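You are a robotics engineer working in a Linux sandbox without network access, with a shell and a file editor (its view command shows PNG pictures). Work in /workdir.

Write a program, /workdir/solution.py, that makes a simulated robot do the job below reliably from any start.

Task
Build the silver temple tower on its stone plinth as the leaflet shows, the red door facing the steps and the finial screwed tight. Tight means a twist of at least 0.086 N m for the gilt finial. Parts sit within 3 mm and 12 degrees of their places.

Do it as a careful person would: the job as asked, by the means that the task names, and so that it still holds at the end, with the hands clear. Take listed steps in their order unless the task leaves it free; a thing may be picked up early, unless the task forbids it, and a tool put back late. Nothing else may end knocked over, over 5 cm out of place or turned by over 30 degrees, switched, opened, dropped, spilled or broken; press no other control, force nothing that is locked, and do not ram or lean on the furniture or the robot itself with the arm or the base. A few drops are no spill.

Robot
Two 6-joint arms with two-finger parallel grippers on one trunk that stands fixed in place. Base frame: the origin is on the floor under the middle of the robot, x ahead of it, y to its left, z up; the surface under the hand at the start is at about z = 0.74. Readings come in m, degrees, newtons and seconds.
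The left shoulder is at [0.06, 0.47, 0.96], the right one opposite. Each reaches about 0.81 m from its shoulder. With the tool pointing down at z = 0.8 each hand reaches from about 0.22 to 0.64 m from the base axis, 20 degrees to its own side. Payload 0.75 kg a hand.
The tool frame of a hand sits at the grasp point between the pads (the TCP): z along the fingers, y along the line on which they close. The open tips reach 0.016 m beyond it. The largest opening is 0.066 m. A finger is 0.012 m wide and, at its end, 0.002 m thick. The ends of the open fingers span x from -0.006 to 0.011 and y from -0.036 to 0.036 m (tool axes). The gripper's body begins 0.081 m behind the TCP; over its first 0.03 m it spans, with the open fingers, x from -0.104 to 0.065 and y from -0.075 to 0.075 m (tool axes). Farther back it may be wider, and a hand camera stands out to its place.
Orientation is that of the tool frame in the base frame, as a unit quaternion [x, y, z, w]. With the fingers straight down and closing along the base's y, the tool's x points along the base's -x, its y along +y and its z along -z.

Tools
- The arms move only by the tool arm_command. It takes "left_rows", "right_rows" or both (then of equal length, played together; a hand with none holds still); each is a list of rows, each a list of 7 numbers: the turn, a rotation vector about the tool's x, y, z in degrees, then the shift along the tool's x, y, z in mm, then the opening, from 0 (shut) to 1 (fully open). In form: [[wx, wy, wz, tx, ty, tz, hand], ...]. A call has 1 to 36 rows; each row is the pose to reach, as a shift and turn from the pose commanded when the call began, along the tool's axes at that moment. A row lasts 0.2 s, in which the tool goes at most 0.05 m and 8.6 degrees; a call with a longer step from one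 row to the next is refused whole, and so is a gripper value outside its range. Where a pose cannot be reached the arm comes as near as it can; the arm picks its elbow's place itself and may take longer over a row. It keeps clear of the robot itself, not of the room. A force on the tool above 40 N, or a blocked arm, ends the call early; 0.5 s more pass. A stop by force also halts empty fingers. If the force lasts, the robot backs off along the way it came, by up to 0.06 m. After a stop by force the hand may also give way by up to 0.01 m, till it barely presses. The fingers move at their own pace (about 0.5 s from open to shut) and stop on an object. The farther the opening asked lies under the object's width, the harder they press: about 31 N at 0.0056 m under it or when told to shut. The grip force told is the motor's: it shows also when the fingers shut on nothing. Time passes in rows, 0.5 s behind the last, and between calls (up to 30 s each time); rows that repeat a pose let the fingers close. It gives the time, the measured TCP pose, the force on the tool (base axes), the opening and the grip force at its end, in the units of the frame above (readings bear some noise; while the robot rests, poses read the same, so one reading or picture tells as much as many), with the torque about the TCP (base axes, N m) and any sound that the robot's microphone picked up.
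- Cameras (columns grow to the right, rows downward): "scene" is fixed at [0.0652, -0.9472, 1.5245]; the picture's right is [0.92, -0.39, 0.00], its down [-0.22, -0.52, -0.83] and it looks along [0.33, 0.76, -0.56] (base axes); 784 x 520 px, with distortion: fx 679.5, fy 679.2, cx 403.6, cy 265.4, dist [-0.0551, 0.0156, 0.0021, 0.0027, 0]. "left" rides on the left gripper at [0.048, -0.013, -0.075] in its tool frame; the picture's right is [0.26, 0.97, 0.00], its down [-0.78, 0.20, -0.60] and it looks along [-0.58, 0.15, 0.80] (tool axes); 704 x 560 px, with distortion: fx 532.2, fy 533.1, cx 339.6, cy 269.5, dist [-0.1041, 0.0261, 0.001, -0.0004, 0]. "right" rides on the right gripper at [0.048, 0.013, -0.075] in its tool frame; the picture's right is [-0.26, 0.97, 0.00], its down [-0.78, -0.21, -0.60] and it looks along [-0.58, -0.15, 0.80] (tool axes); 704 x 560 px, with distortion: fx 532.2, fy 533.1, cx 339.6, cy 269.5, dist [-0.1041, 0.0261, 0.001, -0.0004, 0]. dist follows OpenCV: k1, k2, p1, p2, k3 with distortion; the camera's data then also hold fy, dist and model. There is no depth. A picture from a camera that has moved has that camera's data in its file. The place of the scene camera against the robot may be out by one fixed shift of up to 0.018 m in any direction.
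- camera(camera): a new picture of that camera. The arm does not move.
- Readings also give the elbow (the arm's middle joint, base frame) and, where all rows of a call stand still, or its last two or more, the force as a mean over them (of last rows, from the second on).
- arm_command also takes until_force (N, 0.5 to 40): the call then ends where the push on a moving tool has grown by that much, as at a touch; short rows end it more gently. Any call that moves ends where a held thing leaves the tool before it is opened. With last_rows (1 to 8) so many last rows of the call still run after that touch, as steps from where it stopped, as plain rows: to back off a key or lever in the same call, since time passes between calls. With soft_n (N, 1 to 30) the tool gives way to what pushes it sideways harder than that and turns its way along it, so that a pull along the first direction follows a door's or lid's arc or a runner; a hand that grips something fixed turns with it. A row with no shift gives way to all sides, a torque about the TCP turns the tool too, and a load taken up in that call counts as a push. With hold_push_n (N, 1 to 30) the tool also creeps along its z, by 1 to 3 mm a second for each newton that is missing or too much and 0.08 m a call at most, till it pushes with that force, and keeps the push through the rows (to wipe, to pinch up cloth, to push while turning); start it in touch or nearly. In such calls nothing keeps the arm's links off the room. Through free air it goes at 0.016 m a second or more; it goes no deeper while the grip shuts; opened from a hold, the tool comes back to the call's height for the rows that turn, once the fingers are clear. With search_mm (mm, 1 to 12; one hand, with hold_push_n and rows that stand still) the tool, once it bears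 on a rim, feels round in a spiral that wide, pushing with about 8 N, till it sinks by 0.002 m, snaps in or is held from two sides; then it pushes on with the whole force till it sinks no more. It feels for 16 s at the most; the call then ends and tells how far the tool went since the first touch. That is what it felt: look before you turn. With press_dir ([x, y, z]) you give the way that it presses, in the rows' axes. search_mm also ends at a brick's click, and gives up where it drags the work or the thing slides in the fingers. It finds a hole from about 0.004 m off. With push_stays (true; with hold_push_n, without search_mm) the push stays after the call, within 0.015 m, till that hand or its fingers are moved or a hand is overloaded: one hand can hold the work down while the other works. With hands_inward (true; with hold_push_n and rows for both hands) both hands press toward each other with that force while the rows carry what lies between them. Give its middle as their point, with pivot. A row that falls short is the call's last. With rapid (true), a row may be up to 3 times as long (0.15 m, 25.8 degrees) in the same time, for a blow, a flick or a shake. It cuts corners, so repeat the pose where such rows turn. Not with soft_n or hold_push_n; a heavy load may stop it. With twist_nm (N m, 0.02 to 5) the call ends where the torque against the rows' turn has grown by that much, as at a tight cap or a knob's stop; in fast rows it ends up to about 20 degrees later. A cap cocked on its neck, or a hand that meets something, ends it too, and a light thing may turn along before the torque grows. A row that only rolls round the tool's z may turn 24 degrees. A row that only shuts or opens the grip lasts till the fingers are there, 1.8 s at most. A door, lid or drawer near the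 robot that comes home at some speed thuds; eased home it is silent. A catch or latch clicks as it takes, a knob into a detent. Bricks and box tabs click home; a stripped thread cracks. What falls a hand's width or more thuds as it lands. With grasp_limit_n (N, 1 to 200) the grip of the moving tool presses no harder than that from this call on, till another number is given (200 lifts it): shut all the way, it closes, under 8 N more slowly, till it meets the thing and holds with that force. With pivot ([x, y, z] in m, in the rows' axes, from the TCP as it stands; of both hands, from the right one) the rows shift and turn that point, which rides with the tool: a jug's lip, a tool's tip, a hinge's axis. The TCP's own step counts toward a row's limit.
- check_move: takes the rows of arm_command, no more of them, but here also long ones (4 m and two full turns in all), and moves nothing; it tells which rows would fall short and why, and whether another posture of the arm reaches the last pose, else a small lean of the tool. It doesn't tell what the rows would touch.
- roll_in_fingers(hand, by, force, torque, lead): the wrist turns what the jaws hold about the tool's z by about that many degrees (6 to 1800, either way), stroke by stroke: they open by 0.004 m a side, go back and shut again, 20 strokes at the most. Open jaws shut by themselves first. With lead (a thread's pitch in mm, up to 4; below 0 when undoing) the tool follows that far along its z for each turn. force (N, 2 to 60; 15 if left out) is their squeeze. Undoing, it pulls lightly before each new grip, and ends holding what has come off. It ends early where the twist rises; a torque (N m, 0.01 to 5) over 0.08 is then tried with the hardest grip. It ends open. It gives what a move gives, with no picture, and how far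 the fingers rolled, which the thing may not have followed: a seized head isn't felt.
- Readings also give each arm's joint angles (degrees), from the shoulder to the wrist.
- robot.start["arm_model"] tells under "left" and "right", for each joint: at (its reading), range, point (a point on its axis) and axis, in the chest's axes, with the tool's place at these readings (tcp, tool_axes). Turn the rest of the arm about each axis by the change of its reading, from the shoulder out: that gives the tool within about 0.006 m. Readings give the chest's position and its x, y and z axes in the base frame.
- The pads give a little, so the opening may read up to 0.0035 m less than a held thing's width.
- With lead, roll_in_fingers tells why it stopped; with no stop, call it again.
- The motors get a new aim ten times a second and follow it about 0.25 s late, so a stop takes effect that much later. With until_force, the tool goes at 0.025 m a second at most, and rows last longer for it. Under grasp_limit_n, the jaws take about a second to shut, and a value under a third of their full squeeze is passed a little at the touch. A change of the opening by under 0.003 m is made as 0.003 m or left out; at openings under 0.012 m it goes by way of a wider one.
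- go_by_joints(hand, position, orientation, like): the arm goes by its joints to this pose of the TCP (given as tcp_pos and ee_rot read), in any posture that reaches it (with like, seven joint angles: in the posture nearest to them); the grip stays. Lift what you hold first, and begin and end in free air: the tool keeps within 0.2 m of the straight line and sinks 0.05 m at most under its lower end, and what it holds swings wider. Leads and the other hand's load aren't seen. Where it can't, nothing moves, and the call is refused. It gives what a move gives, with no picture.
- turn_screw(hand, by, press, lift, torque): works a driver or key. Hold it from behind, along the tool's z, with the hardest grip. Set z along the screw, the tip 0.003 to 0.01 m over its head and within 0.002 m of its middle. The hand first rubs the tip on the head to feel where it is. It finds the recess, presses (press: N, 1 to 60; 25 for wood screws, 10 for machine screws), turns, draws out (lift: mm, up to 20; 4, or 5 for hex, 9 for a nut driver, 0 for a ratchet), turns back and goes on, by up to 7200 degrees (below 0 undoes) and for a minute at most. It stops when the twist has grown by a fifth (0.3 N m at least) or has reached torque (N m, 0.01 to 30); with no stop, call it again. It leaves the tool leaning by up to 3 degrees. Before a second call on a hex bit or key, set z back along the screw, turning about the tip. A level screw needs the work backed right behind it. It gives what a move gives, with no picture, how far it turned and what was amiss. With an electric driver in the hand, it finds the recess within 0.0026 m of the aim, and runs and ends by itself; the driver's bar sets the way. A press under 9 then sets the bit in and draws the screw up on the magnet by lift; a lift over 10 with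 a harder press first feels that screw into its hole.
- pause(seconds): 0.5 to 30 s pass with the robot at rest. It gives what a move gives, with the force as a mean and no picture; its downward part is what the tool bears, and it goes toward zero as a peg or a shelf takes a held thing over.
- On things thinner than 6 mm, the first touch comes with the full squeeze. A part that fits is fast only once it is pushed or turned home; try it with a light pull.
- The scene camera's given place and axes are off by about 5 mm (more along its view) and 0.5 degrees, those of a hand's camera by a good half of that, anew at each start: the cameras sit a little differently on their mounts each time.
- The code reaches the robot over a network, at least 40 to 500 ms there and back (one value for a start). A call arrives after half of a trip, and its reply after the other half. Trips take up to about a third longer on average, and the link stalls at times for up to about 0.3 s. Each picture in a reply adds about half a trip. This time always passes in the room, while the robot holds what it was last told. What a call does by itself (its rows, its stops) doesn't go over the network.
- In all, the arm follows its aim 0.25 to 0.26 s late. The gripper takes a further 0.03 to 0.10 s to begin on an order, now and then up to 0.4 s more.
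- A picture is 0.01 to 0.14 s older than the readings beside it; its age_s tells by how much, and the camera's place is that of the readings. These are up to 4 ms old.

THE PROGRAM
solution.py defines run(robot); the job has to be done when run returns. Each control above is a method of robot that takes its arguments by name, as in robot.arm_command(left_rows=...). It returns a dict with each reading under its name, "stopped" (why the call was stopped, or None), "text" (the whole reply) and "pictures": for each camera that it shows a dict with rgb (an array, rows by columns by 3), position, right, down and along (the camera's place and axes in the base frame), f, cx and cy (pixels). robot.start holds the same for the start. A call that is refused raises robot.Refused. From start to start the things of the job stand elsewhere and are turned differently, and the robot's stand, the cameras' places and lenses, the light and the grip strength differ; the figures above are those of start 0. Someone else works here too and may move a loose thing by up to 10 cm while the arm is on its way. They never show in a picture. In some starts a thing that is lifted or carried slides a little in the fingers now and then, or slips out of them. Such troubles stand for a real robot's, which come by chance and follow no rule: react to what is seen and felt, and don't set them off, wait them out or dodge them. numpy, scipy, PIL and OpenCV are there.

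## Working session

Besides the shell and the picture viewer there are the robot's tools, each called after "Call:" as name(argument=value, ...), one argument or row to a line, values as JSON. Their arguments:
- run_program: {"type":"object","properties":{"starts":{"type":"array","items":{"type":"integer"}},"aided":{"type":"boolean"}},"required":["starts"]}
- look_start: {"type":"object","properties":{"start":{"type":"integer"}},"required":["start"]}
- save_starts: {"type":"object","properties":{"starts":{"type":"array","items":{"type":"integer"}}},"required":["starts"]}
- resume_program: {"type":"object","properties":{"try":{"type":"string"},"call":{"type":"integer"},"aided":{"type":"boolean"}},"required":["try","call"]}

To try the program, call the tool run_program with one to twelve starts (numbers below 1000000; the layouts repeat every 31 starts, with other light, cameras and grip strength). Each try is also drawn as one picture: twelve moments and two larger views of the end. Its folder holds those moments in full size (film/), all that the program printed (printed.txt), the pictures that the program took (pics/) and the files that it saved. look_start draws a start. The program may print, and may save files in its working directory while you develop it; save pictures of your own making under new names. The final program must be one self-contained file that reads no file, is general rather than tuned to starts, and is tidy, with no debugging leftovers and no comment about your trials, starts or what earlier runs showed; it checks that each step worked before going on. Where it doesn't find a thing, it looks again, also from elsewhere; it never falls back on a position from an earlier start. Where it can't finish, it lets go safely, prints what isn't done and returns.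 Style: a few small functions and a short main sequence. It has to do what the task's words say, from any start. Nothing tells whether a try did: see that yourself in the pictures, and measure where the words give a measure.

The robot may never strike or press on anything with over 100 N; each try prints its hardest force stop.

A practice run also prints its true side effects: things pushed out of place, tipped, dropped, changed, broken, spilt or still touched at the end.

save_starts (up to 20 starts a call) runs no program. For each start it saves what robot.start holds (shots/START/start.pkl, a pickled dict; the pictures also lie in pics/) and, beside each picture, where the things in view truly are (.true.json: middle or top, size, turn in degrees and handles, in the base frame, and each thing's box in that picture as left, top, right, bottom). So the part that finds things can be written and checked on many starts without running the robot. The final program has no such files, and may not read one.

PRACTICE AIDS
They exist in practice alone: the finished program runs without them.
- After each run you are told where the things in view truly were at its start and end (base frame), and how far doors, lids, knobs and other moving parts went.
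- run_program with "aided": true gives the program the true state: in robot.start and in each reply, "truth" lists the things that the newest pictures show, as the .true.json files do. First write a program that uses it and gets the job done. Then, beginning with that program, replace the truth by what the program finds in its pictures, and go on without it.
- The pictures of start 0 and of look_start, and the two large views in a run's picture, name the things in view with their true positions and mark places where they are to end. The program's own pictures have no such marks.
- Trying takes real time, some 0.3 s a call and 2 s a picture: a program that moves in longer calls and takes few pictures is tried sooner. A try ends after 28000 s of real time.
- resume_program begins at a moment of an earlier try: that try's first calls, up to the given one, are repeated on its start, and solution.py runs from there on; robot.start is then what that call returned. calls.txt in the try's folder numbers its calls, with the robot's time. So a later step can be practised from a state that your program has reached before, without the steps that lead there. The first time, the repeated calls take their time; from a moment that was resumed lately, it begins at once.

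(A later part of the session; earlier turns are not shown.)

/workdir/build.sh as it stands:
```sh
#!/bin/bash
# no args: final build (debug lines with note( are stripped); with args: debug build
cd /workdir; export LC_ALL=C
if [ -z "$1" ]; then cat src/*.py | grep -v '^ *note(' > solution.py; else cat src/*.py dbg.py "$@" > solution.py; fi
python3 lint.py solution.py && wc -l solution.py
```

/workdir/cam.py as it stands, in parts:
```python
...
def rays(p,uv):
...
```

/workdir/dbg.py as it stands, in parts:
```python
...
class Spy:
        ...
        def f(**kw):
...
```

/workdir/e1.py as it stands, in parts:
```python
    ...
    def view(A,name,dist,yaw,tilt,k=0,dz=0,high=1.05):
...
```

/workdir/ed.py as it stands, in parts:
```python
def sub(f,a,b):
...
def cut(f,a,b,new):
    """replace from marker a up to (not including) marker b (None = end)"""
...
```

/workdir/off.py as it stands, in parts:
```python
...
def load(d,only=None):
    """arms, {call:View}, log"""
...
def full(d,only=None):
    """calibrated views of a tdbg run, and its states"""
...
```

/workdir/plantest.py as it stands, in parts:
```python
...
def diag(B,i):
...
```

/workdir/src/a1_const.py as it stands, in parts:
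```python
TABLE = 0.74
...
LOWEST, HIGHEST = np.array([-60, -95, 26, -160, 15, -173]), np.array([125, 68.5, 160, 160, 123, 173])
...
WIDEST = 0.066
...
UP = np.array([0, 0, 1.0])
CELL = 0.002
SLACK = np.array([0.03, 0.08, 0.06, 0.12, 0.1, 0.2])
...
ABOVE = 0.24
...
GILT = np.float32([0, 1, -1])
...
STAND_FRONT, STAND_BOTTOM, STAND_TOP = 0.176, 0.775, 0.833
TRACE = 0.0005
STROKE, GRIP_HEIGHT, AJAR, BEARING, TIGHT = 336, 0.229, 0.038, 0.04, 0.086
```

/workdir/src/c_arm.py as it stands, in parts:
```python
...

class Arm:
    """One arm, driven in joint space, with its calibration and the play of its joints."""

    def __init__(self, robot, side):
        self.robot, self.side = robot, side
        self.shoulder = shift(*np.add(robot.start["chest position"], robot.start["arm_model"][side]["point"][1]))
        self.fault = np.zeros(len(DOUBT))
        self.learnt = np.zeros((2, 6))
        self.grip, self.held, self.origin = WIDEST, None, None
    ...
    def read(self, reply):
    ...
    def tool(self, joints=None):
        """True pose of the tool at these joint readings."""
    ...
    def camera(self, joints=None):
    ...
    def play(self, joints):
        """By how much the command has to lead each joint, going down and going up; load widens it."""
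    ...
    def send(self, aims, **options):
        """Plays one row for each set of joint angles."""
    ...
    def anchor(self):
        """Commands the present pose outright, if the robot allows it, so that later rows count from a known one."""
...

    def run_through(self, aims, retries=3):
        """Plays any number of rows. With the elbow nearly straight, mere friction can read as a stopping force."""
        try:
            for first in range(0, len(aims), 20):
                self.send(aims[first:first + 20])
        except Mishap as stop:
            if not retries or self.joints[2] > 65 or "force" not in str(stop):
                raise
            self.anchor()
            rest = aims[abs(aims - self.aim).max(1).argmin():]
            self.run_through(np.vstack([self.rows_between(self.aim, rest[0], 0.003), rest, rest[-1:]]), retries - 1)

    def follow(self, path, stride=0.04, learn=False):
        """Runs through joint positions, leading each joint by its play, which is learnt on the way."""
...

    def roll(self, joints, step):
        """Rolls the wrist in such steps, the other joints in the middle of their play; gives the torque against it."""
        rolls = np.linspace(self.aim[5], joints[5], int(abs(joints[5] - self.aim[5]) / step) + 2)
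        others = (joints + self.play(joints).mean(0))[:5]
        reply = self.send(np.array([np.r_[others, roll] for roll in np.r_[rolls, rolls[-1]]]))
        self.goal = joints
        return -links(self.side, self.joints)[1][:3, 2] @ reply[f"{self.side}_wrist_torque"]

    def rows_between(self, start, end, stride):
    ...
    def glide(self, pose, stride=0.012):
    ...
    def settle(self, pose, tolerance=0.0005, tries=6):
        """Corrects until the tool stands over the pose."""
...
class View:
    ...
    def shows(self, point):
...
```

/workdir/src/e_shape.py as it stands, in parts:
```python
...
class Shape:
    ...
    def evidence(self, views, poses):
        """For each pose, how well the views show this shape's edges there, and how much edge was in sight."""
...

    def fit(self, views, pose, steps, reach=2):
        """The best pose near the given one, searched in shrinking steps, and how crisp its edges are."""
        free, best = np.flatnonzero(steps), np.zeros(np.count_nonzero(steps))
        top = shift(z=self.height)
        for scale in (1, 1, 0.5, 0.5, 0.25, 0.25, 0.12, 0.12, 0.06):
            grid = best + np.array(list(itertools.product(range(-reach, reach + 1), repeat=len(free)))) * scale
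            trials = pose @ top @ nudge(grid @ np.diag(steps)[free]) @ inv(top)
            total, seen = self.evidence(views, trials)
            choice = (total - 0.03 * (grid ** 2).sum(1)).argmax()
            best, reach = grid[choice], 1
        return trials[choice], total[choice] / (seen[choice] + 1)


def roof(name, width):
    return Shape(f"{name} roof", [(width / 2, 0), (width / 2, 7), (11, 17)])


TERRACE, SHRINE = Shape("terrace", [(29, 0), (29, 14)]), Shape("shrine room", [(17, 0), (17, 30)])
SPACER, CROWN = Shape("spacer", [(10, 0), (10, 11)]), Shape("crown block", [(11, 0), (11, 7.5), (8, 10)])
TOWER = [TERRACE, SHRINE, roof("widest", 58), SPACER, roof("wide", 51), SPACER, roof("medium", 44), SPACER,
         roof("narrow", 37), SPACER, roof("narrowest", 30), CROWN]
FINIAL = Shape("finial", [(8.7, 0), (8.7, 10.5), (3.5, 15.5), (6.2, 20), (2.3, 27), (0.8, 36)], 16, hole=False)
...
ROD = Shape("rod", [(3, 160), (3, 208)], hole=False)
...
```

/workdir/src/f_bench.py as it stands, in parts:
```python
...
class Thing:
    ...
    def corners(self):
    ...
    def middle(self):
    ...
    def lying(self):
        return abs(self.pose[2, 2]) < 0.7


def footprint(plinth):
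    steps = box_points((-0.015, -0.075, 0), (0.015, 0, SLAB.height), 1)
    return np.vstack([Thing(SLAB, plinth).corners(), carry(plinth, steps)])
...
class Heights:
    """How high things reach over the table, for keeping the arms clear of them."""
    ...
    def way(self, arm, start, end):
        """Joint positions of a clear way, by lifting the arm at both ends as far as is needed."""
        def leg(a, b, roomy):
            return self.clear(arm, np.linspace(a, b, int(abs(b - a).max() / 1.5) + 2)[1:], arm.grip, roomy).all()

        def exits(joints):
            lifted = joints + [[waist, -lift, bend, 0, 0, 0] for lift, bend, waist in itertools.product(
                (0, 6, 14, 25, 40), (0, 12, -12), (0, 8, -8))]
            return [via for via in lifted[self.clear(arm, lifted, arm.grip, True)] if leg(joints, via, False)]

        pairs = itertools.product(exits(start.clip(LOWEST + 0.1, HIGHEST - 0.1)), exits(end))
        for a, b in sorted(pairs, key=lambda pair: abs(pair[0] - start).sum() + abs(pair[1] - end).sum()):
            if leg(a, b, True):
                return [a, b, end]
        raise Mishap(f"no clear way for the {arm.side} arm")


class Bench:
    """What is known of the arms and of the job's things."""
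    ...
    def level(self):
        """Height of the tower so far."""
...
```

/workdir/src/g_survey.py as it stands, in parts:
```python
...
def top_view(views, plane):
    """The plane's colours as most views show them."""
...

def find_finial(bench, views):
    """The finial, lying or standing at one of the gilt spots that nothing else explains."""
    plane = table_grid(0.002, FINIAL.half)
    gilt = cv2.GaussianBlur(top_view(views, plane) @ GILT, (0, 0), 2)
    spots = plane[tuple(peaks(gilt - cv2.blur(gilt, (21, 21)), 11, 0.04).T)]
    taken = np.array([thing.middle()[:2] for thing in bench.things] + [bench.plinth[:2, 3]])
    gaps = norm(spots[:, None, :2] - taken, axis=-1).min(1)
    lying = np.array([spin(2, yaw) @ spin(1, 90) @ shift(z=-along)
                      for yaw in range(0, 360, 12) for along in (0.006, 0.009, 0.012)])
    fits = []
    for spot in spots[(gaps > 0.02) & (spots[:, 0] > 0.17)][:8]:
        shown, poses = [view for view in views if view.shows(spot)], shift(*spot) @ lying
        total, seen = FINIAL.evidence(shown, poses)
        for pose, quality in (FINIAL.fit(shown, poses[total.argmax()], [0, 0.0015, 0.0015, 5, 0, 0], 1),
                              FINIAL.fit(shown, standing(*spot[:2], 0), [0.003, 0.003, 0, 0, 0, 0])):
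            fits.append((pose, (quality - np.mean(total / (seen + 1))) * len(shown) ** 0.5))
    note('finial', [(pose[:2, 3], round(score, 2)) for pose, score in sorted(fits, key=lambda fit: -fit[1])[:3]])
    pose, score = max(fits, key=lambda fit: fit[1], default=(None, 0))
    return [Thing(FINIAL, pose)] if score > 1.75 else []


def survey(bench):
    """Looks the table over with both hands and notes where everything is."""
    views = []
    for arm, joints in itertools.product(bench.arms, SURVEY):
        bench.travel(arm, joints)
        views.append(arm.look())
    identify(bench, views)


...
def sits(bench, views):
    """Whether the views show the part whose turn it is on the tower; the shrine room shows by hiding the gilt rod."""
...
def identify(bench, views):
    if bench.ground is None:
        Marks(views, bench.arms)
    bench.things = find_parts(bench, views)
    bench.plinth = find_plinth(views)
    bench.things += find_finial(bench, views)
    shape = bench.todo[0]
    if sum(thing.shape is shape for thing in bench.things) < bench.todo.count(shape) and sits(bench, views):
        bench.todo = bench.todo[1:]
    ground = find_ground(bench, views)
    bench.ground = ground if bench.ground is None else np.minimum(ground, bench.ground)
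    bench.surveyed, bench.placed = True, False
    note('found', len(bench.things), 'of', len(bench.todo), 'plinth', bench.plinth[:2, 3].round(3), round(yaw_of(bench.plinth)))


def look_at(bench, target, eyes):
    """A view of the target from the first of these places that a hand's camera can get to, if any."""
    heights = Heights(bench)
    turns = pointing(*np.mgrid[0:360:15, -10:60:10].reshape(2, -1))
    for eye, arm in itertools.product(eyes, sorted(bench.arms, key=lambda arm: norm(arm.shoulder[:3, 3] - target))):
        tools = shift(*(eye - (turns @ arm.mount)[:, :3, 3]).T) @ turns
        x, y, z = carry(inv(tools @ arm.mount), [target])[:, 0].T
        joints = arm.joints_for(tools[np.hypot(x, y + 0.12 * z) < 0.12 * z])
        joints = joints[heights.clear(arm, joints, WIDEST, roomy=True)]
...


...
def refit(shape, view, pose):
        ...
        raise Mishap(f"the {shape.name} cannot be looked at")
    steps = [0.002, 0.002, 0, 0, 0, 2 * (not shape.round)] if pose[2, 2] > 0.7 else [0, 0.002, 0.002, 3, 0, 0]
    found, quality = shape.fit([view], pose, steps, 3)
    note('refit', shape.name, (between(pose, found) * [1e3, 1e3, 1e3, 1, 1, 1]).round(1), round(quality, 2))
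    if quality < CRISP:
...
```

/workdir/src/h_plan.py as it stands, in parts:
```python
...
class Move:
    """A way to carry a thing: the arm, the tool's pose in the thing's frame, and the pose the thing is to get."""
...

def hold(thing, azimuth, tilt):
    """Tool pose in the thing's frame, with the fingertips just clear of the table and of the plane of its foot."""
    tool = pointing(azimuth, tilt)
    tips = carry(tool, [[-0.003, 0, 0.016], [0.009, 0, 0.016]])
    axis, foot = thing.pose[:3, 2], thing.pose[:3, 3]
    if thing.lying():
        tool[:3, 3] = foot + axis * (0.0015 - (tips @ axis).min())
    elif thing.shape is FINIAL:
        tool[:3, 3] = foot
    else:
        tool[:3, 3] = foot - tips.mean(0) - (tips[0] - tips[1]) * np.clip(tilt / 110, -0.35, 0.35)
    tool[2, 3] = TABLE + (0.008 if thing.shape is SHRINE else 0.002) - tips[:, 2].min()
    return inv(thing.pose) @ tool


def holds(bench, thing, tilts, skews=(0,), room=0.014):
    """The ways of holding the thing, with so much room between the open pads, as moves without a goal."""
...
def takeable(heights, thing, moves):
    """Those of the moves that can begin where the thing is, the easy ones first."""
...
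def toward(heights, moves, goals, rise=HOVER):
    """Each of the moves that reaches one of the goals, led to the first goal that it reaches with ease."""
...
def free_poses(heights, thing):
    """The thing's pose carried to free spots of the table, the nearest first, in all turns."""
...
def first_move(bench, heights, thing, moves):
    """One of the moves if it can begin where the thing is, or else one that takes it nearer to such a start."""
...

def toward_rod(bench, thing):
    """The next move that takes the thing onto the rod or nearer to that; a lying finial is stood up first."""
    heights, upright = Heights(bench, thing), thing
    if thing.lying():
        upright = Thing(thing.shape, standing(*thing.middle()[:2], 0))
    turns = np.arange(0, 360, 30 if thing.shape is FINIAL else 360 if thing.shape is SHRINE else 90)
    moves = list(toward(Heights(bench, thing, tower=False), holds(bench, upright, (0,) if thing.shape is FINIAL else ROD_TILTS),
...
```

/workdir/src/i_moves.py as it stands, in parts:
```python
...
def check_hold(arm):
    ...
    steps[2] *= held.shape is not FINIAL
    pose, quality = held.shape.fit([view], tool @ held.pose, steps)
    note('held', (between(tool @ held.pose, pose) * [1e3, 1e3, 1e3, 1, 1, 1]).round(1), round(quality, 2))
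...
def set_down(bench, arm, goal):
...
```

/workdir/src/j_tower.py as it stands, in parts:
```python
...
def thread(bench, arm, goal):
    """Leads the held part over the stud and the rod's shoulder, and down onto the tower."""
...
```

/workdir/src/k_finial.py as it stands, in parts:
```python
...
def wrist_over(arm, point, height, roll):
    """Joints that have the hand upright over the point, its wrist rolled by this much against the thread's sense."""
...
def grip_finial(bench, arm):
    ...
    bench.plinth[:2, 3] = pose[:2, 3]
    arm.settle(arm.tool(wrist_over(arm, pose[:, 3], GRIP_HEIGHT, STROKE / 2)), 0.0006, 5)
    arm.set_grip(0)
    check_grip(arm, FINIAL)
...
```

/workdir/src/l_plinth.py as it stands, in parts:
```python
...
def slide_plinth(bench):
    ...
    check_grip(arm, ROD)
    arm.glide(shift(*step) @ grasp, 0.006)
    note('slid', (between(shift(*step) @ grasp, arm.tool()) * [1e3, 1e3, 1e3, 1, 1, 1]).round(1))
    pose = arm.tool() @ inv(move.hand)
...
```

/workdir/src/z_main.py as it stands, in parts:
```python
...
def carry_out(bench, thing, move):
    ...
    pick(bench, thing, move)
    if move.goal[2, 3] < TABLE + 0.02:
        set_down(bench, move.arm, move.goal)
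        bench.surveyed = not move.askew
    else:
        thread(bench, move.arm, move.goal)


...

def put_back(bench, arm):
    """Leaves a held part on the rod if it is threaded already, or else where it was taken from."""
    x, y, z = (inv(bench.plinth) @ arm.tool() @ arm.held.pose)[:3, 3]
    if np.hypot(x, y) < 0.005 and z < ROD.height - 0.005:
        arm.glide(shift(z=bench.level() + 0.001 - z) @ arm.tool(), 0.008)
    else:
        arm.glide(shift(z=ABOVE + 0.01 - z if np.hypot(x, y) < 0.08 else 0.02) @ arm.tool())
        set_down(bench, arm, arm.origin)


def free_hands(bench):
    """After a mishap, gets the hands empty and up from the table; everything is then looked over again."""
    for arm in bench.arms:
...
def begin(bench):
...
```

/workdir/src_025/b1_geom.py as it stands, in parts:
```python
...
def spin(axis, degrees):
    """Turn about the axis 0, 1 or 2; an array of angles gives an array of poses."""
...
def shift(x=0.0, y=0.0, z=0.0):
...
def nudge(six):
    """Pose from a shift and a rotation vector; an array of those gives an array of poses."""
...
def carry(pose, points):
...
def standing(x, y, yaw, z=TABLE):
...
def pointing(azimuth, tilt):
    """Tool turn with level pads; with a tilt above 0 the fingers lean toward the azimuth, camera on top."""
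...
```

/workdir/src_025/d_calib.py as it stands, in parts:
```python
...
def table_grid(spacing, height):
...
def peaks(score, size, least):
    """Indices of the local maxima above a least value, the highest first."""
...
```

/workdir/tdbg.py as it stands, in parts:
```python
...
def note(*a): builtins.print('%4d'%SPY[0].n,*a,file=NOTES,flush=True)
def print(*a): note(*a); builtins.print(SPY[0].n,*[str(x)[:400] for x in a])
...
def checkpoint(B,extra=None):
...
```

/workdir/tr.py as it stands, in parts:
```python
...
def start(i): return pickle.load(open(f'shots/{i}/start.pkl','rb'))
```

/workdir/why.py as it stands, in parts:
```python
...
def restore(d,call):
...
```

View /workdir/v/a.png

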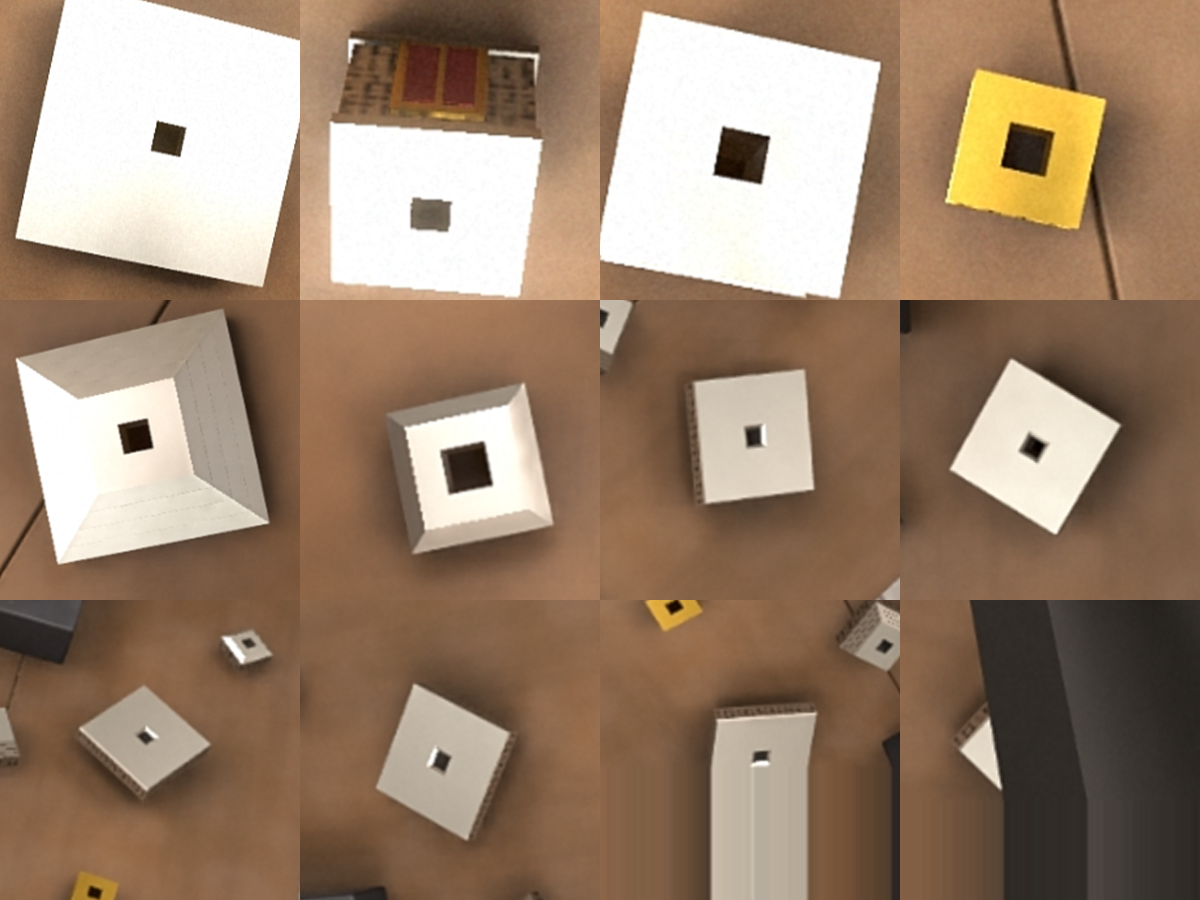

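```bash
cd /workdir; cp -r src src_027; cat ed.py
cat > p1.py <<'EOF'
from ed import *
# --- arm: false force stops
cut('c_', '    def run_through(', '    def roll(', '''    def follow(self, path, stride=0.04, learn=False, retries=4):
        """Runs through joint positions, leading each joint by its play, which is learnt on the way."""
        aims, legs, here, lead, sense = [self.aim], [0], self.joints, self.aim - self.joints, np.full(6, -1)
        for leg, joints in enumerate(path):
            moving = abs(joints - here) > SLACK
            sense = np.where(moving, joints > here, sense)
            lead = np.where(moving, self.play(joints)[sense, range(6)], lead)
            here = np.where(moving, joints, here)
            aims += list(self.rows_between(aims[-1], here + lead, stride))
            legs += [leg] * (len(aims) - len(legs))
        rows = np.array(aims[1:] + aims[-1:] * 3)
        try:
            for first in range(0, len(rows), 20):
                self.send(rows[first:first + 20])
        except Mishap as stop:
            if not retries or self.joints[2] > 65 or "force" not in str(stop):
                raise
            self.anchor()
            rest = path[legs[abs(aims - self.aim).max(1).argmin()]:]
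            return self.follow(stairs(self.joints, rest), stride, retries=retries - 1)
        self.goal = path[-1]
        for joint in np.flatnonzero((sense >= 0) & learn):
            self.learnt[sense[joint], joint] += np.clip(here[joint] - self.joints[joint], -0.3, 0.3) * 0.6

''')
sub('c_', 'class Arm:', '''def stairs(start, path):
    """The path with shoulder and elbow rising and sinking together while the arm is nearly straight.

    Where they turn against each other there, their friction alone can read as a stopping force.
    """
    both, steps = np.array([0, 1, 1, 0, 0, 0]), []
    for a, b in zip([start, *path], path):
        points = np.linspace(a, b, int(abs(b - a)[1:3].max() / 5) + 2)
        for here, there in zip(points, points[1:]):
            if min(here[2], there[2]) < 55 and np.prod((there - here)[1:3]) < 0:
                high = np.where(both, np.minimum(here, there), here)
                steps += list(np.repeat([here - 0.2 * both, high - 0.4 * both, high - 0.2 * both], 2, 0))
            steps += [there, there]
    return steps


class Arm:''')
# --- way: leave a tight spot straight up
sub('f_', '''        pairs = itertools.product(exits(start.clip(LOWEST + 0.1, HIGHEST - 0.1)), exits(end))
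''', '''        start = start.clip(LOWEST + 0.1, HIGHEST - 0.1)
        pairs = itertools.product(exits(start) or exits(start - [0, 4, 0, 0, 0, 0]), exits(end))
''')
# --- line of sight
sub('g_', '''    heights = Heights(bench)
    turns = pointing(*np.mgrid[0:360:15, -10:60:10].reshape(2, -1))
''', '''    heights, rays = Heights(bench), np.linspace(eyes, target - [0.02, 0, 0.015], 30)
    eyes = eyes[~((rays[..., 0] < STAND_FRONT) & (rays[..., 2] < STAND_TOP)).any(0)]
    turns = pointing(*np.mgrid[0:360:15, -10:60:10].reshape(2, -1))
''')
# --- slide
sub('l_', '''    arm.glide(shift(*step) @ grasp, 0.006)
''', '''    end = shift(*step) @ grasp
    arm.glide(end, 0.006)
    arm.glide(shift(*(end - arm.tool())[:2, 3]) @ end, 0.006)
''')
# --- finial grip
sub('a1', 'STROKE, GRIP_HEIGHT, AJAR, BEARING, TIGHT = 336, 0.229,', 'STROKE, GRIP_HEIGHT, AJAR, BEARING, TIGHT = 336, 0.2305,')
sub('k_', '''    arm.settle(arm.tool(wrist_over(arm, pose[:, 3], GRIP_HEIGHT, STROKE / 2)), 0.0006, 5)
''', '''    for height in GRIP_HEIGHT + np.array([0, 0.0005, 0.001, 0.002]):
        arm.settle(arm.tool(wrist_over(arm, pose[:, 3], height, STROKE / 2)), 0.0006, 5)
        if arm.tool()[2, 3] > TABLE + GRIP_HEIGHT - 0.0015:
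            break
''')
# --- put back
cut('z_', 'def put_back(', 'def free_hands(', '''def put_back(bench, arm):
    """Leaves a held part on the rod if it is threaded already, or else near where it was taken from."""
    x, y, z = (inv(bench.plinth) @ arm.tool() @ arm.held.pose)[:3, 3]
    if np.hypot(x, y) < 0.005 and z < ROD.height - 0.005:
        return arm.glide(shift(z=bench.level() + 0.001 - z) @ arm.tool(), 0.008)
    arm.glide(shift(z=ABOVE + 0.01 - z if np.hypot(x, y) < 0.08 else 0.02) @ arm.tool())
    heights, move = Heights(bench), Move(arm, inv(arm.held.pose), min(arm.opening + 0.016, WIDEST))
    spots = free_poses(heights, Thing(arm.held.shape, arm.origin))
    set_down(bench, arm, next(toward(heights, [move], spots), replace(move, goal=arm.origin)).goal)


''')
EOF
python3 p1.py
```

```text
def sub(f,a,b):
    f='/workdir/'+(f if '/' in f or f.endswith('.py') else [g for g in __import__('glob').glob('src/'+f+'*.py')][0]); s=open(f).read(); assert s.count(a)==1,(f,a,s.count(a)); open(f,'w').write(s.replace(a,b))
def cut(f,a,b,new):
    """replace from marker a up to (not including) marker b (None = end)"""
    f=__import__('glob').glob('/workdir/src/'+f+'*.py')[0]; s=open(f).read(); assert s.count(a)==1,(f,a,s.count(a)); i=s.index(a); j=s.index(b,i+1) if b else len(s); open(f,'w').write(s[:i]+new+s[j:])
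```

```bash
cd /workdir; cat > p2.py <<'EOF'
from ed import *
cut('e_', '    def fit(self', 'def roof(', '''    def fit(self, views, pose, steps, reach=2, own_axes=False):
        """The best pose near the given one, searched in shrinking steps, and how crisp its edges are."""
        free, best = np.flatnonzero(steps), np.zeros(np.count_nonzero(steps))
        pivot = pose @ shift(z=self.height) if own_axes else shift(*carry(pose, [UP * self.height / 2])[0])
        for scale in (1, 1, 0.5, 0.5, 0.25, 0.25, 0.12, 0.12, 0.06):
            grid = best + np.array(list(itertools.product(range(-reach, reach + 1), repeat=len(free)))) * scale
            trials = pivot @ nudge(grid @ np.diag(steps)[free]) @ inv(pivot) @ pose
            total, seen = self.evidence(views, trials)
            choice = (total - 0.03 * (grid ** 2).sum(1)).argmax()
            best, reach = grid[choice], 1
        return trials[choice], total[choice] / (seen[choice] + 1)

    def on_side(self):
        """Its pose when it lies on its longest side, with its bulk over the origin."""
        half, z = self.profile.T
        out, up = max(np.diff(self.profile, axis=0), key=norm)
        pose = spin(1, 90 - np.degrees(np.arctan2(out, up))) @ shift(z=-np.average(z, weights=half ** 2))
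        return shift(z=-carry(pose, np.c_[half, 0 * z, z])[:, 2].min()) @ pose

    def on_head(self):
        return shift(z=self.height) @ spin(1, 180)


''')
sub('i_', "pose, quality = held.shape.fit([view], tool @ held.pose, steps)", "pose, quality = held.shape.fit([view], tool @ held.pose, steps, own_axes=True)")
sub('f_', '''        return abs(self.pose[2, 2]) < 0.7
''', '''        return abs(self.pose[2, 2]) < 0.7

    def overturned(self):
        return self.pose[2, 2] < -0.2
''')
sub('g_', '''    steps = [0.002, 0.002, 0, 0, 0, 2 * (not shape.round)] if pose[2, 2] > 0.7 else [0, 0.002, 0.002, 3, 0, 0]
    found, quality = shape.fit([view], pose, steps, 3)
''', '''    turn = 0 if shape.round and pose[2, 2] > 0.7 else 3 if shape.round else 2
    found, quality = shape.fit([view], pose, [0.002, 0.002, 0, 0, 0, turn], 3)
''')
cut('g_', 'def find_finial(', 'def survey(', '''def find_stray(bench, views, shape):
    """A thing that shows no hole, like the finial, at one of the table's odd spots that nothing else explains."""
    plane = table_grid(CELL, 0.009)
    tones = top_view(views, plane)
    odd = cv2.GaussianBlur(tones @ GILT if shape is FINIAL else norm(tones, axis=-1), (0, 0), 2)
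    spots = plane[tuple(peaks(odd - cv2.blur(odd, (21, 21)), 11, 0.04).T)]
    taken = np.array([thing.middle()[:2] for thing in bench.things] + [bench.plinth[:2, 3]])
    spots = spots[(norm(spots[:, None, :2] - taken, axis=-1).min(1) > 0.02) & (spots[:, 0] > 0.17)]
    dx, dy, yaw = np.mgrid[-0.009:0.01:0.003, -0.009:0.01:0.003, 0:360:12].reshape(3, -1)
    fits = []
    for spot in spots[:8]:
        shown, poses = [view for view in views if view.shows(spot)], standing(spot[0] + dx, spot[1] + dy, yaw) @ shape.on_side()
        total, seen = shape.evidence(shown, poses)
        tries = [shape.fit(shown, pose, [0.001, 0.001, 0, 0, 0, 4], 1) for pose in poses[np.argsort(-total)[:3]]]
        tries += [shape.fit(shown, standing(*spot[:2], 0), [0.003, 0.003, 0, 0, 0, 0], 3)] * shape.round
        fits += [(pose, (quality - np.mean(total / (seen + 1))) * len(shown) ** 0.5) for pose, quality in tries]
    note('stray', shape.name, [(pose[:3, 3].round(3).tolist(), round(float(score), 2)) for pose, score in sorted(fits, key=lambda fit: -fit[1])[:6]])
    pose, score = max(fits, key=lambda fit: fit[1], default=(None, 0))
    return [Thing(shape, pose)] if score > 1.75 else []


''')
sub('g_', "bench.things += find_finial(bench, views)", "bench.things += find_stray(bench, views, FINIAL)")
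cut('h_', 'def hold(', 'def holds(', '''def hold(thing, azimuth, tilt):
    """Tool pose in the thing's frame, with the fingertips just clear of the table and of the plane of its foot."""
    tool, shape = pointing(azimuth, tilt), thing.shape
    tips = carry(tool, [[-0.003, 0, 0.016], [0.009, 0, 0.016]])
    axis, foot = thing.pose[:3, 2], thing.pose[:3, 3]
    low = 0.008 if shape is SHRINE else 0.002 + (shape.height - shape.profile[1, 1]) * (axis[2] < -0.7)
    spot = np.r_[foot[:2], TABLE + low - tips[:, 2].min()]
    if thing.lying():
        spot[:2] += axis[:2] / norm(axis[:2]) ** 2 * (0.0015 - ((spot + tips - foot) @ axis).min())
    elif shape is not FINIAL:
        spot[:2] -= (tips.mean(0) + (tips[0] - tips[1]) * np.clip(tilt / 110, -0.35, 0.35))[:2]
    return inv(thing.pose) @ shift(*spot) @ tool


''')
sub('h_', 'def toward_rod(', '''def topplings(bench, heights, thing):
    """The moves that tip the thing far over, to be let go a little above a free spot."""
    spots = free_poses(heights, Thing(TERRACE, standing(*thing.middle()[:2], 0)))
    releases = spots @ shift(z=0.052) @ pointing(0, -75)
    return [led for move in holds(bench, thing, (50,)) for led in toward(heights, [move], releases @ inv(move.hand))]


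def toward_rod(''')
sub('h_', '''    heights, upright = Heights(bench, thing), thing
''', '''    heights, upright = Heights(bench, thing), thing
    if thing.overturned():
        return first_move(bench, heights, thing, [move for move in topplings(bench, heights, thing) if move.goal[2, 2] > 0.5])
''')
sub('z_', '''    if move.goal[2, 3] < TABLE + 0.02:
        set_down(bench, move.arm, move.goal)
        bench.surveyed = not move.askew
    else:
        thread(bench, move.arm, move.goal)
''', '''    if norm((move.goal - bench.plinth)[:2, 3]) < 0.01:
        thread(bench, move.arm, move.goal)
    else:
        set_down(bench, move.arm, move.goal)
        bench.surveyed = not move.askew and bench.things[-1].corners()[:, 2].min() < TABLE + 0.005
''')
EOF
python3 p2.py
cat > x8.py <<'EOF'
def closeups(B):
    for th in B.things:
        eyes = carry(shift(*th.middle()) @ spin(2, np.arange(0, 360, 60)), [[0.03, 0, 0.15], [0.1, 0, 0.25]])
        if th in B.upsetting: look_at(B, th.middle(), eyes.swapaxes(0, 1).reshape(-1, 3))
def _run(robot):
    B = Bench(robot); begin(B); survey(B); B.upsetting = []
    for shape, kind in ((TERRACE, 1), (SHRINE, 0), (SPACER, 1), (SPACER, 0), (CROWN, 1), (TOWER[10], 0), (TOWER[4], 1), (TOWER[8], 1)):
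        for th in [t for t in B.things if t.shape is shape and t not in B.upsetting]:
            try:
                H = Heights(B, th)
                if kind: moves = topplings(B, H, th)
                else:
                    side = Thing(shape, standing(*th.middle()[:2], 0) @ shape.on_side())
                    if shape is TOWER[10]: side.pose = shift(z=0.004) @ standing(*th.middle()[:2], 0) @ spin(1, 95) @ shift(-0.015, 0, -0.008)
                    moves = list(toward(H, holds(B, th, (42, -46, 46, -42)), free_poses(H, side)))
                moves = takeable(H, th, moves)
                if not moves: note('no move', shape.name); continue
                carry_out(B, th, moves[0]); B.upsetting.append(B.things[-1]); break
            except Mishap as m:
                print('mishap', m); free_hands(B); break
    closeups(B)
    B.surveyed = False; checkpoint(B)
    survey(B)
EOF
./build.sh tdbg.py x8.py
```

```text
UNDEFINED resumed in run 1464
1490 solution.py
```

```bash
cd /workdir; sed -i 's/    B.surveyed = False; checkpoint(B)/    del B.upsetting; B.surveyed = False; checkpoint(B)/' x8.py; ./build.sh tdbg.py x8.py; nproc; free -g | head -2
cat > f3.py <<'EOF'
"""finial finder and sits on every survey of the given runs"""
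from why import *
for d in sys.argv[1:]:
    L=pickle.load(open(d+'/log.pkl','rb')); S=pickle.load(open(d+'/states.pkl','rb')); N=open(d+'/notes.txt').read().splitlines()
    ends=[int(n.split()[0]) for n in N if ' found ' in n]
    for e in ends[:1]+ends[1:][-2:]:
        cams=[l[1] for l in L[1:] if l[0]=='camera' and l[1]<=e][-18:]
        arms,V,_,_=full(d,only=cams); vs=list(V.values())
        try: B=restore(d,e)
        except Exception as x: print(d,e,'no state'); continue
        if B.plinth is None: continue
        B.things=[t for t in B.things if t.shape is not FINIAL]; out=[]; sol.note=lambda *a: out.append(a)
        T=[t for v in vs for t in v.truth or [] if 'finial' in t['name']]
        t0=time.time(); find_stray(B,vs,FINIAL); dt=time.time()-t0; fits=out[0][2]
        near=lambda p: T and np.hypot(*(np.array(p[:2])-T[0]['centre'][:2]))<.03
        good=[f for f in fits if near(f[0])]; bad=[f for f in fits if not near(f[0])]
        sits(B,vs)
        print(d[-3:],e,'%.0fs'%dt,T and (T[0]['centre'],T[0]['tilt']),good[:1],[f[1] for f in good[1:]],'| false',[f[1] for f in bad[:1]],'|',out[-1][1] if out[-1][0]=='sits' else 'shrine',out[-1][-1],flush=True)
EOF
(ls -d runs/027_* | xargs -n1 -P3 python3 f3.py > v/f3.txt 2>&1 &) ; sleep 1
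```

```text
UNDEFINED resumed in run 1464
1490 solution.py
2
               total        used        free      shared  buff/cache   available
Mem:               3           0           3           0           0           3
```

Call:
run_program(
  starts=[186,187,188,189,190,191],
  aided=true,
)

```text
start 186: the program ran to its end; ended at 391 s after 172 calls; force stops 0; side effects: none; picture: runs/028_start186/film.png
truly, at the start (base frame, m): stone plinth middle [0.417, 0.02, 0.851], turned 99.0 degrees; silver terrace middle [0.539, 0.017, 0.747], turned -13.0 degrees; silver shrine room middle [0.292, -0.177, 0.755], turned -87.0 degrees; widest silver roof middle [0.3, 0.16, 0.748], turned -104.0 degrees; gilt spacer middle [0.257, -0.011, 0.745], turned -95.0 degrees; wide silver roof middle [0.533, -0.24, 0.748], turned -129.0 degrees; gilt spacer middle [0.534, 0.178, 0.745], turned 150.0 degrees; medium silver roof middle [0.307, 0.303, 0.748], turned -74.0 degrees; gilt spacer middle [0.29, -0.106, 0.745], turned 72.0 degrees; narrow silver roof middle [0.604, -0.133, 0.748], turned 16.0 degrees; gilt spacer middle [0.479, -0.168, 0.745], turned 140.0 degrees; narrowest silver roof middle [0.355, -0.276, 0.748], turned 144.0 degrees; silver crown block middle [0.311, -0.044, 0.745], turned 19.0 degrees; gilt finial middle [0.467, -0.088, 0.749], turned 21.0 degrees; small brass gear middle [0.357, 0.445, 0.752], turned -90.0 degrees; yellow calico mop middle [0.325, -0.405, 0.748], turned -90.0 degrees
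truly, at the end (base frame, m): stone plinth middle [0.417, 0.02, 0.851], turned 99.0 degrees; silver terrace middle [0.539, 0.017, 0.747], turned -13.0 degrees; silver shrine room middle [0.292, -0.177, 0.755], turned -87.0 degrees; widest silver roof middle [0.3, 0.16, 0.748], turned -104.0 degrees; gilt spacer middle [0.257, -0.011, 0.745], turned -95.0 degrees; wide silver roof middle [0.529, -0.24, 0.749], turned -162.0 degrees; gilt spacer middle [0.545, 0.178, 0.75], turned -174.0 degrees; medium silver roof middle [0.307, 0.303, 0.748], turned -74.0 degrees; gilt spacer middle [0.342, -0.116, 0.745], turned -162.0 degrees; narrow silver roof middle [0.604, -0.133, 0.748], turned 16.0 degrees; gilt spacer middle [0.479, -0.168, 0.745], turned 140.0 degrees; narrowest silver roof middle [0.355, -0.276, 0.748], turned 144.0 degrees; silver crown block middle [0.311, -0.044, 0.745], turned 19.0 degrees; gilt finial middle [0.467, -0.088, 0.749], turned 21.0 degrees; knurled steel nut middle [0.272, 0.44, 0.753], turned -90.0 degrees; small brass gear middle [0.357, 0.445, 0.752], turned -90.0 degrees

start 187: the program ran to its end; ended at 450 s after 205 calls; force stops 0; side effects: none; picture: runs/028_start187/film.png
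truly, at the start (base frame, m): stone plinth middle [0.425, 0.028, 0.851], turned 125.0 degrees; silver terrace middle [0.483, -0.129, 0.747], turned 88.0 degrees; silver shrine room middle [0.574, 0.275, 0.755], turned 109.0 degrees; widest silver roof middle [0.408, 0.282, 0.748], turned -134.0 degrees; gilt spacer middle [0.263, 0.38, 0.745], turned -157.0 degrees; wide silver roof middle [0.34, -0.183, 0.748], turned -103.0 degrees; gilt spacer middle [0.588, 0.101, 0.745], turned -156.0 degrees; medium silver roof middle [0.48, 0.181, 0.748], turned 11.0 degrees; gilt spacer middle [0.306, 0.14, 0.745], turned 43.0 degrees; narrow silver roof middle [0.262, -0.16, 0.748], turned 177.0 degrees; gilt spacer middle [0.263, -0.013, 0.745], turned -26.0 degrees; narrowest silver roof middle [0.549, 0.177, 0.748], turned 97.0 degrees; silver crown block middle [0.314, 0.191, 0.745], turned 137.0 degrees; gilt finial middle [0.502, 0.272, 0.749], turned 53.0 degrees; yellow calico mop middle [0.325, -0.305, 0.748], turned -90.0 degrees; red polish stick middle [0.259, -0.32, 0.767], turned -100.0 degrees
truly, at the end (base frame, m): stone plinth middle [0.425, 0.028, 0.851], turned 125.0 degrees; silver terrace middle [0.484, -0.129, 0.747], turned 88.0 degrees; silver shrine room middle [0.574, 0.277, 0.757], turned -150.0 degrees; widest silver roof middle [0.408, 0.282, 0.748], turned -134.0 degrees; gilt spacer middle [0.324, 0.33, 0.745], turned -8.0 degrees; wide silver roof middle [0.368, -0.17, 0.749], turned 8.0 degrees; gilt spacer middle [0.588, 0.101, 0.745], turned -156.0 degrees; medium silver roof middle [0.48, 0.181, 0.748], turned 11.0 degrees; gilt spacer middle [0.306, 0.14, 0.745], turned 43.0 degrees; narrow silver roof middle [0.262, -0.16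, 0.748], turned 177.0 degrees; gilt spacer middle [0.263, -0.013, 0.745], turned -26.0 degrees; narrowest silver roof middle [0.526, 0.171, 0.749], turned -79.0 degrees; silver crown block middle [0.314, 0.191, 0.745], turned 137.0 degrees; gilt finial middle [0.502, 0.272, 0.749], turned 53.0 degrees; knurled steel nut middle [0.272, 0.54, 0.753], turned -90.0 degrees; small brass gear middle [0.357, 0.545, 0.752], turned -90.0 degrees
57 mishap the hand does not get to the terrace

start 188: the program ran to its end; ended at 499 s after 220 calls; force stops 0; side effects: none; picture: runs/028_start188/film.png
truly, at the start (base frame, m): stone plinth middle [0.329, 0.026, 0.851], turned -97.0 degrees; silver terrace middle [0.482, 0.073, 0.747], turned 65.0 degrees; silver shrine room middle [0.343, 0.158, 0.755], turned 60.0 degrees; widest silver roof middle [0.24, 0.266, 0.748], turned -88.0 degrees; gilt spacer middle [0.467, 0.354, 0.745], turned 137.0 degrees; wide silver roof middle [0.497, -0.055, 0.748], turned -20.0 degrees; gilt spacer middle [0.549, 0.079, 0.745], turned -80.0 degrees; medium silver roof middle [0.463, 0.205, 0.748], turned -34.0 degrees; gilt spacer middle [0.407, -0.17, 0.745], turned 123.0 degrees; narrow silver roof middle [0.392, -0.245, 0.748], turned 141.0 degrees; narrowest silver roof middle [0.209, 0.005, 0.748], turned 47.0 degrees; silver crown block middle [0.249, -0.265, 0.745], turned -26.0 degrees; gilt finial middle [0.235, -0.079, 0.749], turned 178.0 degrees; yellow calico mop middle [0.275, -0.355, 0.748], turned -90.0 degrees; red polish stick middle [0.209, -0.37, 0.767], turned -100.0 degrees; white finishing mop middle [0.275, -0.425, 0.748], turned -90.0 degrees
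truly, at the end (base frame, m):

start 189: the program ran to its end; ended at 428 s after 177 calls; force stops 0; side effects: none; picture: runs/028_start189/film.png
truly, at the start (base frame, m): stone plinth middle [0.502, -0.097, 0.851], turned 13.0 degrees; silver terrace middle [0.464, -0.265, 0.747], turned 123.0 degrees; silver shrine room middle [0.479, 0.105, 0.755], turned 30.0 degrees; widest silver roof middle [0.334, 0.132, 0.748], turned -88.0 degrees; gilt spacer middle [0.308, -0.054, 0.745], turned -89.0 degrees; wide silver roof middle [0.353, -0.329, 0.748], turned 121.0 degrees; gilt spacer middle [0.252, -0.022, 0.745], turned -122.0 degrees; medium silver roof middle [0.372, -0.176, 0.748], turned -124.0 degrees; gilt spacer middle [0.444, -0.385, 0.745], turned 165.0 degrees; narrow silver roof middle [0.257, -0.313, 0.748], turned 4.0 degrees; gilt spacer middle [0.397, 0.027, 0.745], turned -66.0 degrees; narrowest silver roof middle [0.313, -0.422, 0.748], turned -22.0 degrees; silver crown block middle [0.263, 0.035, 0.745], turned -36.0 degrees; gilt finial middle [0.257, 0.122, 0.749], turned -134.0 degrees; yellow calico mop middle [0.325, -0.505, 0.748], turned -90.0 degrees; red polish stick middle [0.259, -0.52, 0.767], turned -100.0 degrees
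truly, at the end (base frame, m): 
91 mishap the spacer is not where it should be

start 190: the program ran to its end; ended at 517 s after 219 calls; force stops 0; side effects: none; picture: runs/028_start190/film.png
truly, at the start (base frame, m): stone plinth middle [0.509, -0.042, 0.851], turned 93.0 degrees; silver terrace middle [0.575, -0.211, 0.747], turned -134.0 degrees; silver shrine room middle [0.382, 0.107, 0.755], turned 148.0 degrees; widest silver roof middle [0.472, 0.184, 0.748], turned 150.0 degrees; gilt spacer middle [0.452, 0.108, 0.745], turned 88.0 degrees; wide silver roof middle [0.371, -0.217, 0.748], turned 11.0 degrees; gilt spacer middle [0.419, 0.29, 0.745], turned -6.0 degrees; medium silver roof middle [0.345, 0.221, 0.748], turned -157.0 degrees; gilt spacer middle [0.315, -0.313, 0.745], turned 131.0 degrees; narrow silver roof middle [0.378, -0.306, 0.748], turned 21.0 degrees; gilt spacer middle [0.562, 0.245, 0.745], turned 34.0 degrees; narrowest silver roof middle [0.487, -0.271, 0.748], turned 31.0 degrees; silver crown block middle [0.246, -0.229, 0.745], turned -162.0 degrees; gilt finial middle [0.274, 0.078, 0.749], turned 63.0 degrees; yellow calico mop middle [0.325, -0.405, 0.748], turned -90.0 degrees; red polish stick middle [0.259, -0.42, 0.767], turned -100.0 degrees
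truly, at the end (base frame, m):

start 191: the program ran to its end; ended at 517 s after 223 calls; force stops 0; side effects: none; picture: runs/028_start191/film.png
truly, at the start (base frame, m): stone plinth middle [0.465, 0.051, 0.851], turned -176.0 degrees; silver terrace middle [0.609, -0.027, 0.747], turned 24.0 degrees; silver shrine room middle [0.617, 0.064, 0.755], turned -10.0 degrees; widest silver roof middle [0.623, 0.285, 0.748], turned 131.0 degrees; gilt spacer middle [0.467, -0.063, 0.745], turned 18.0 degrees; wide silver roof middle [0.537, -0.224, 0.748], turned 97.0 degrees; gilt spacer middle [0.357, 0.222, 0.745], turned -123.0 degrees; gilt spacer middle [0.552, -0.162, 0.745], turned 17.0 degrees; narrow silver roof middle [0.643, -0.192, 0.748], turned -128.0 degrees; gilt spacer middle [0.416, 0.257, 0.745], turned -155.0 degrees; narrowest silver roof middle [0.358, -0.152, 0.748], turned -163.0 degrees; silver crown block middle [0.444, -0.169, 0.745], turned -100.0 degrees; gilt finial middle [0.43, -0.257, 0.749], turned -53.0 degrees; yellow calico mop middle [0.375, -0.405, 0.748], turned -90.0 degrees; small brass gear middle [0.407, 0.445, 0.752], turned -90.0 degrees
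truly, at the end (base frame, m): 
104 mishap the hand does not get to the crown block
```

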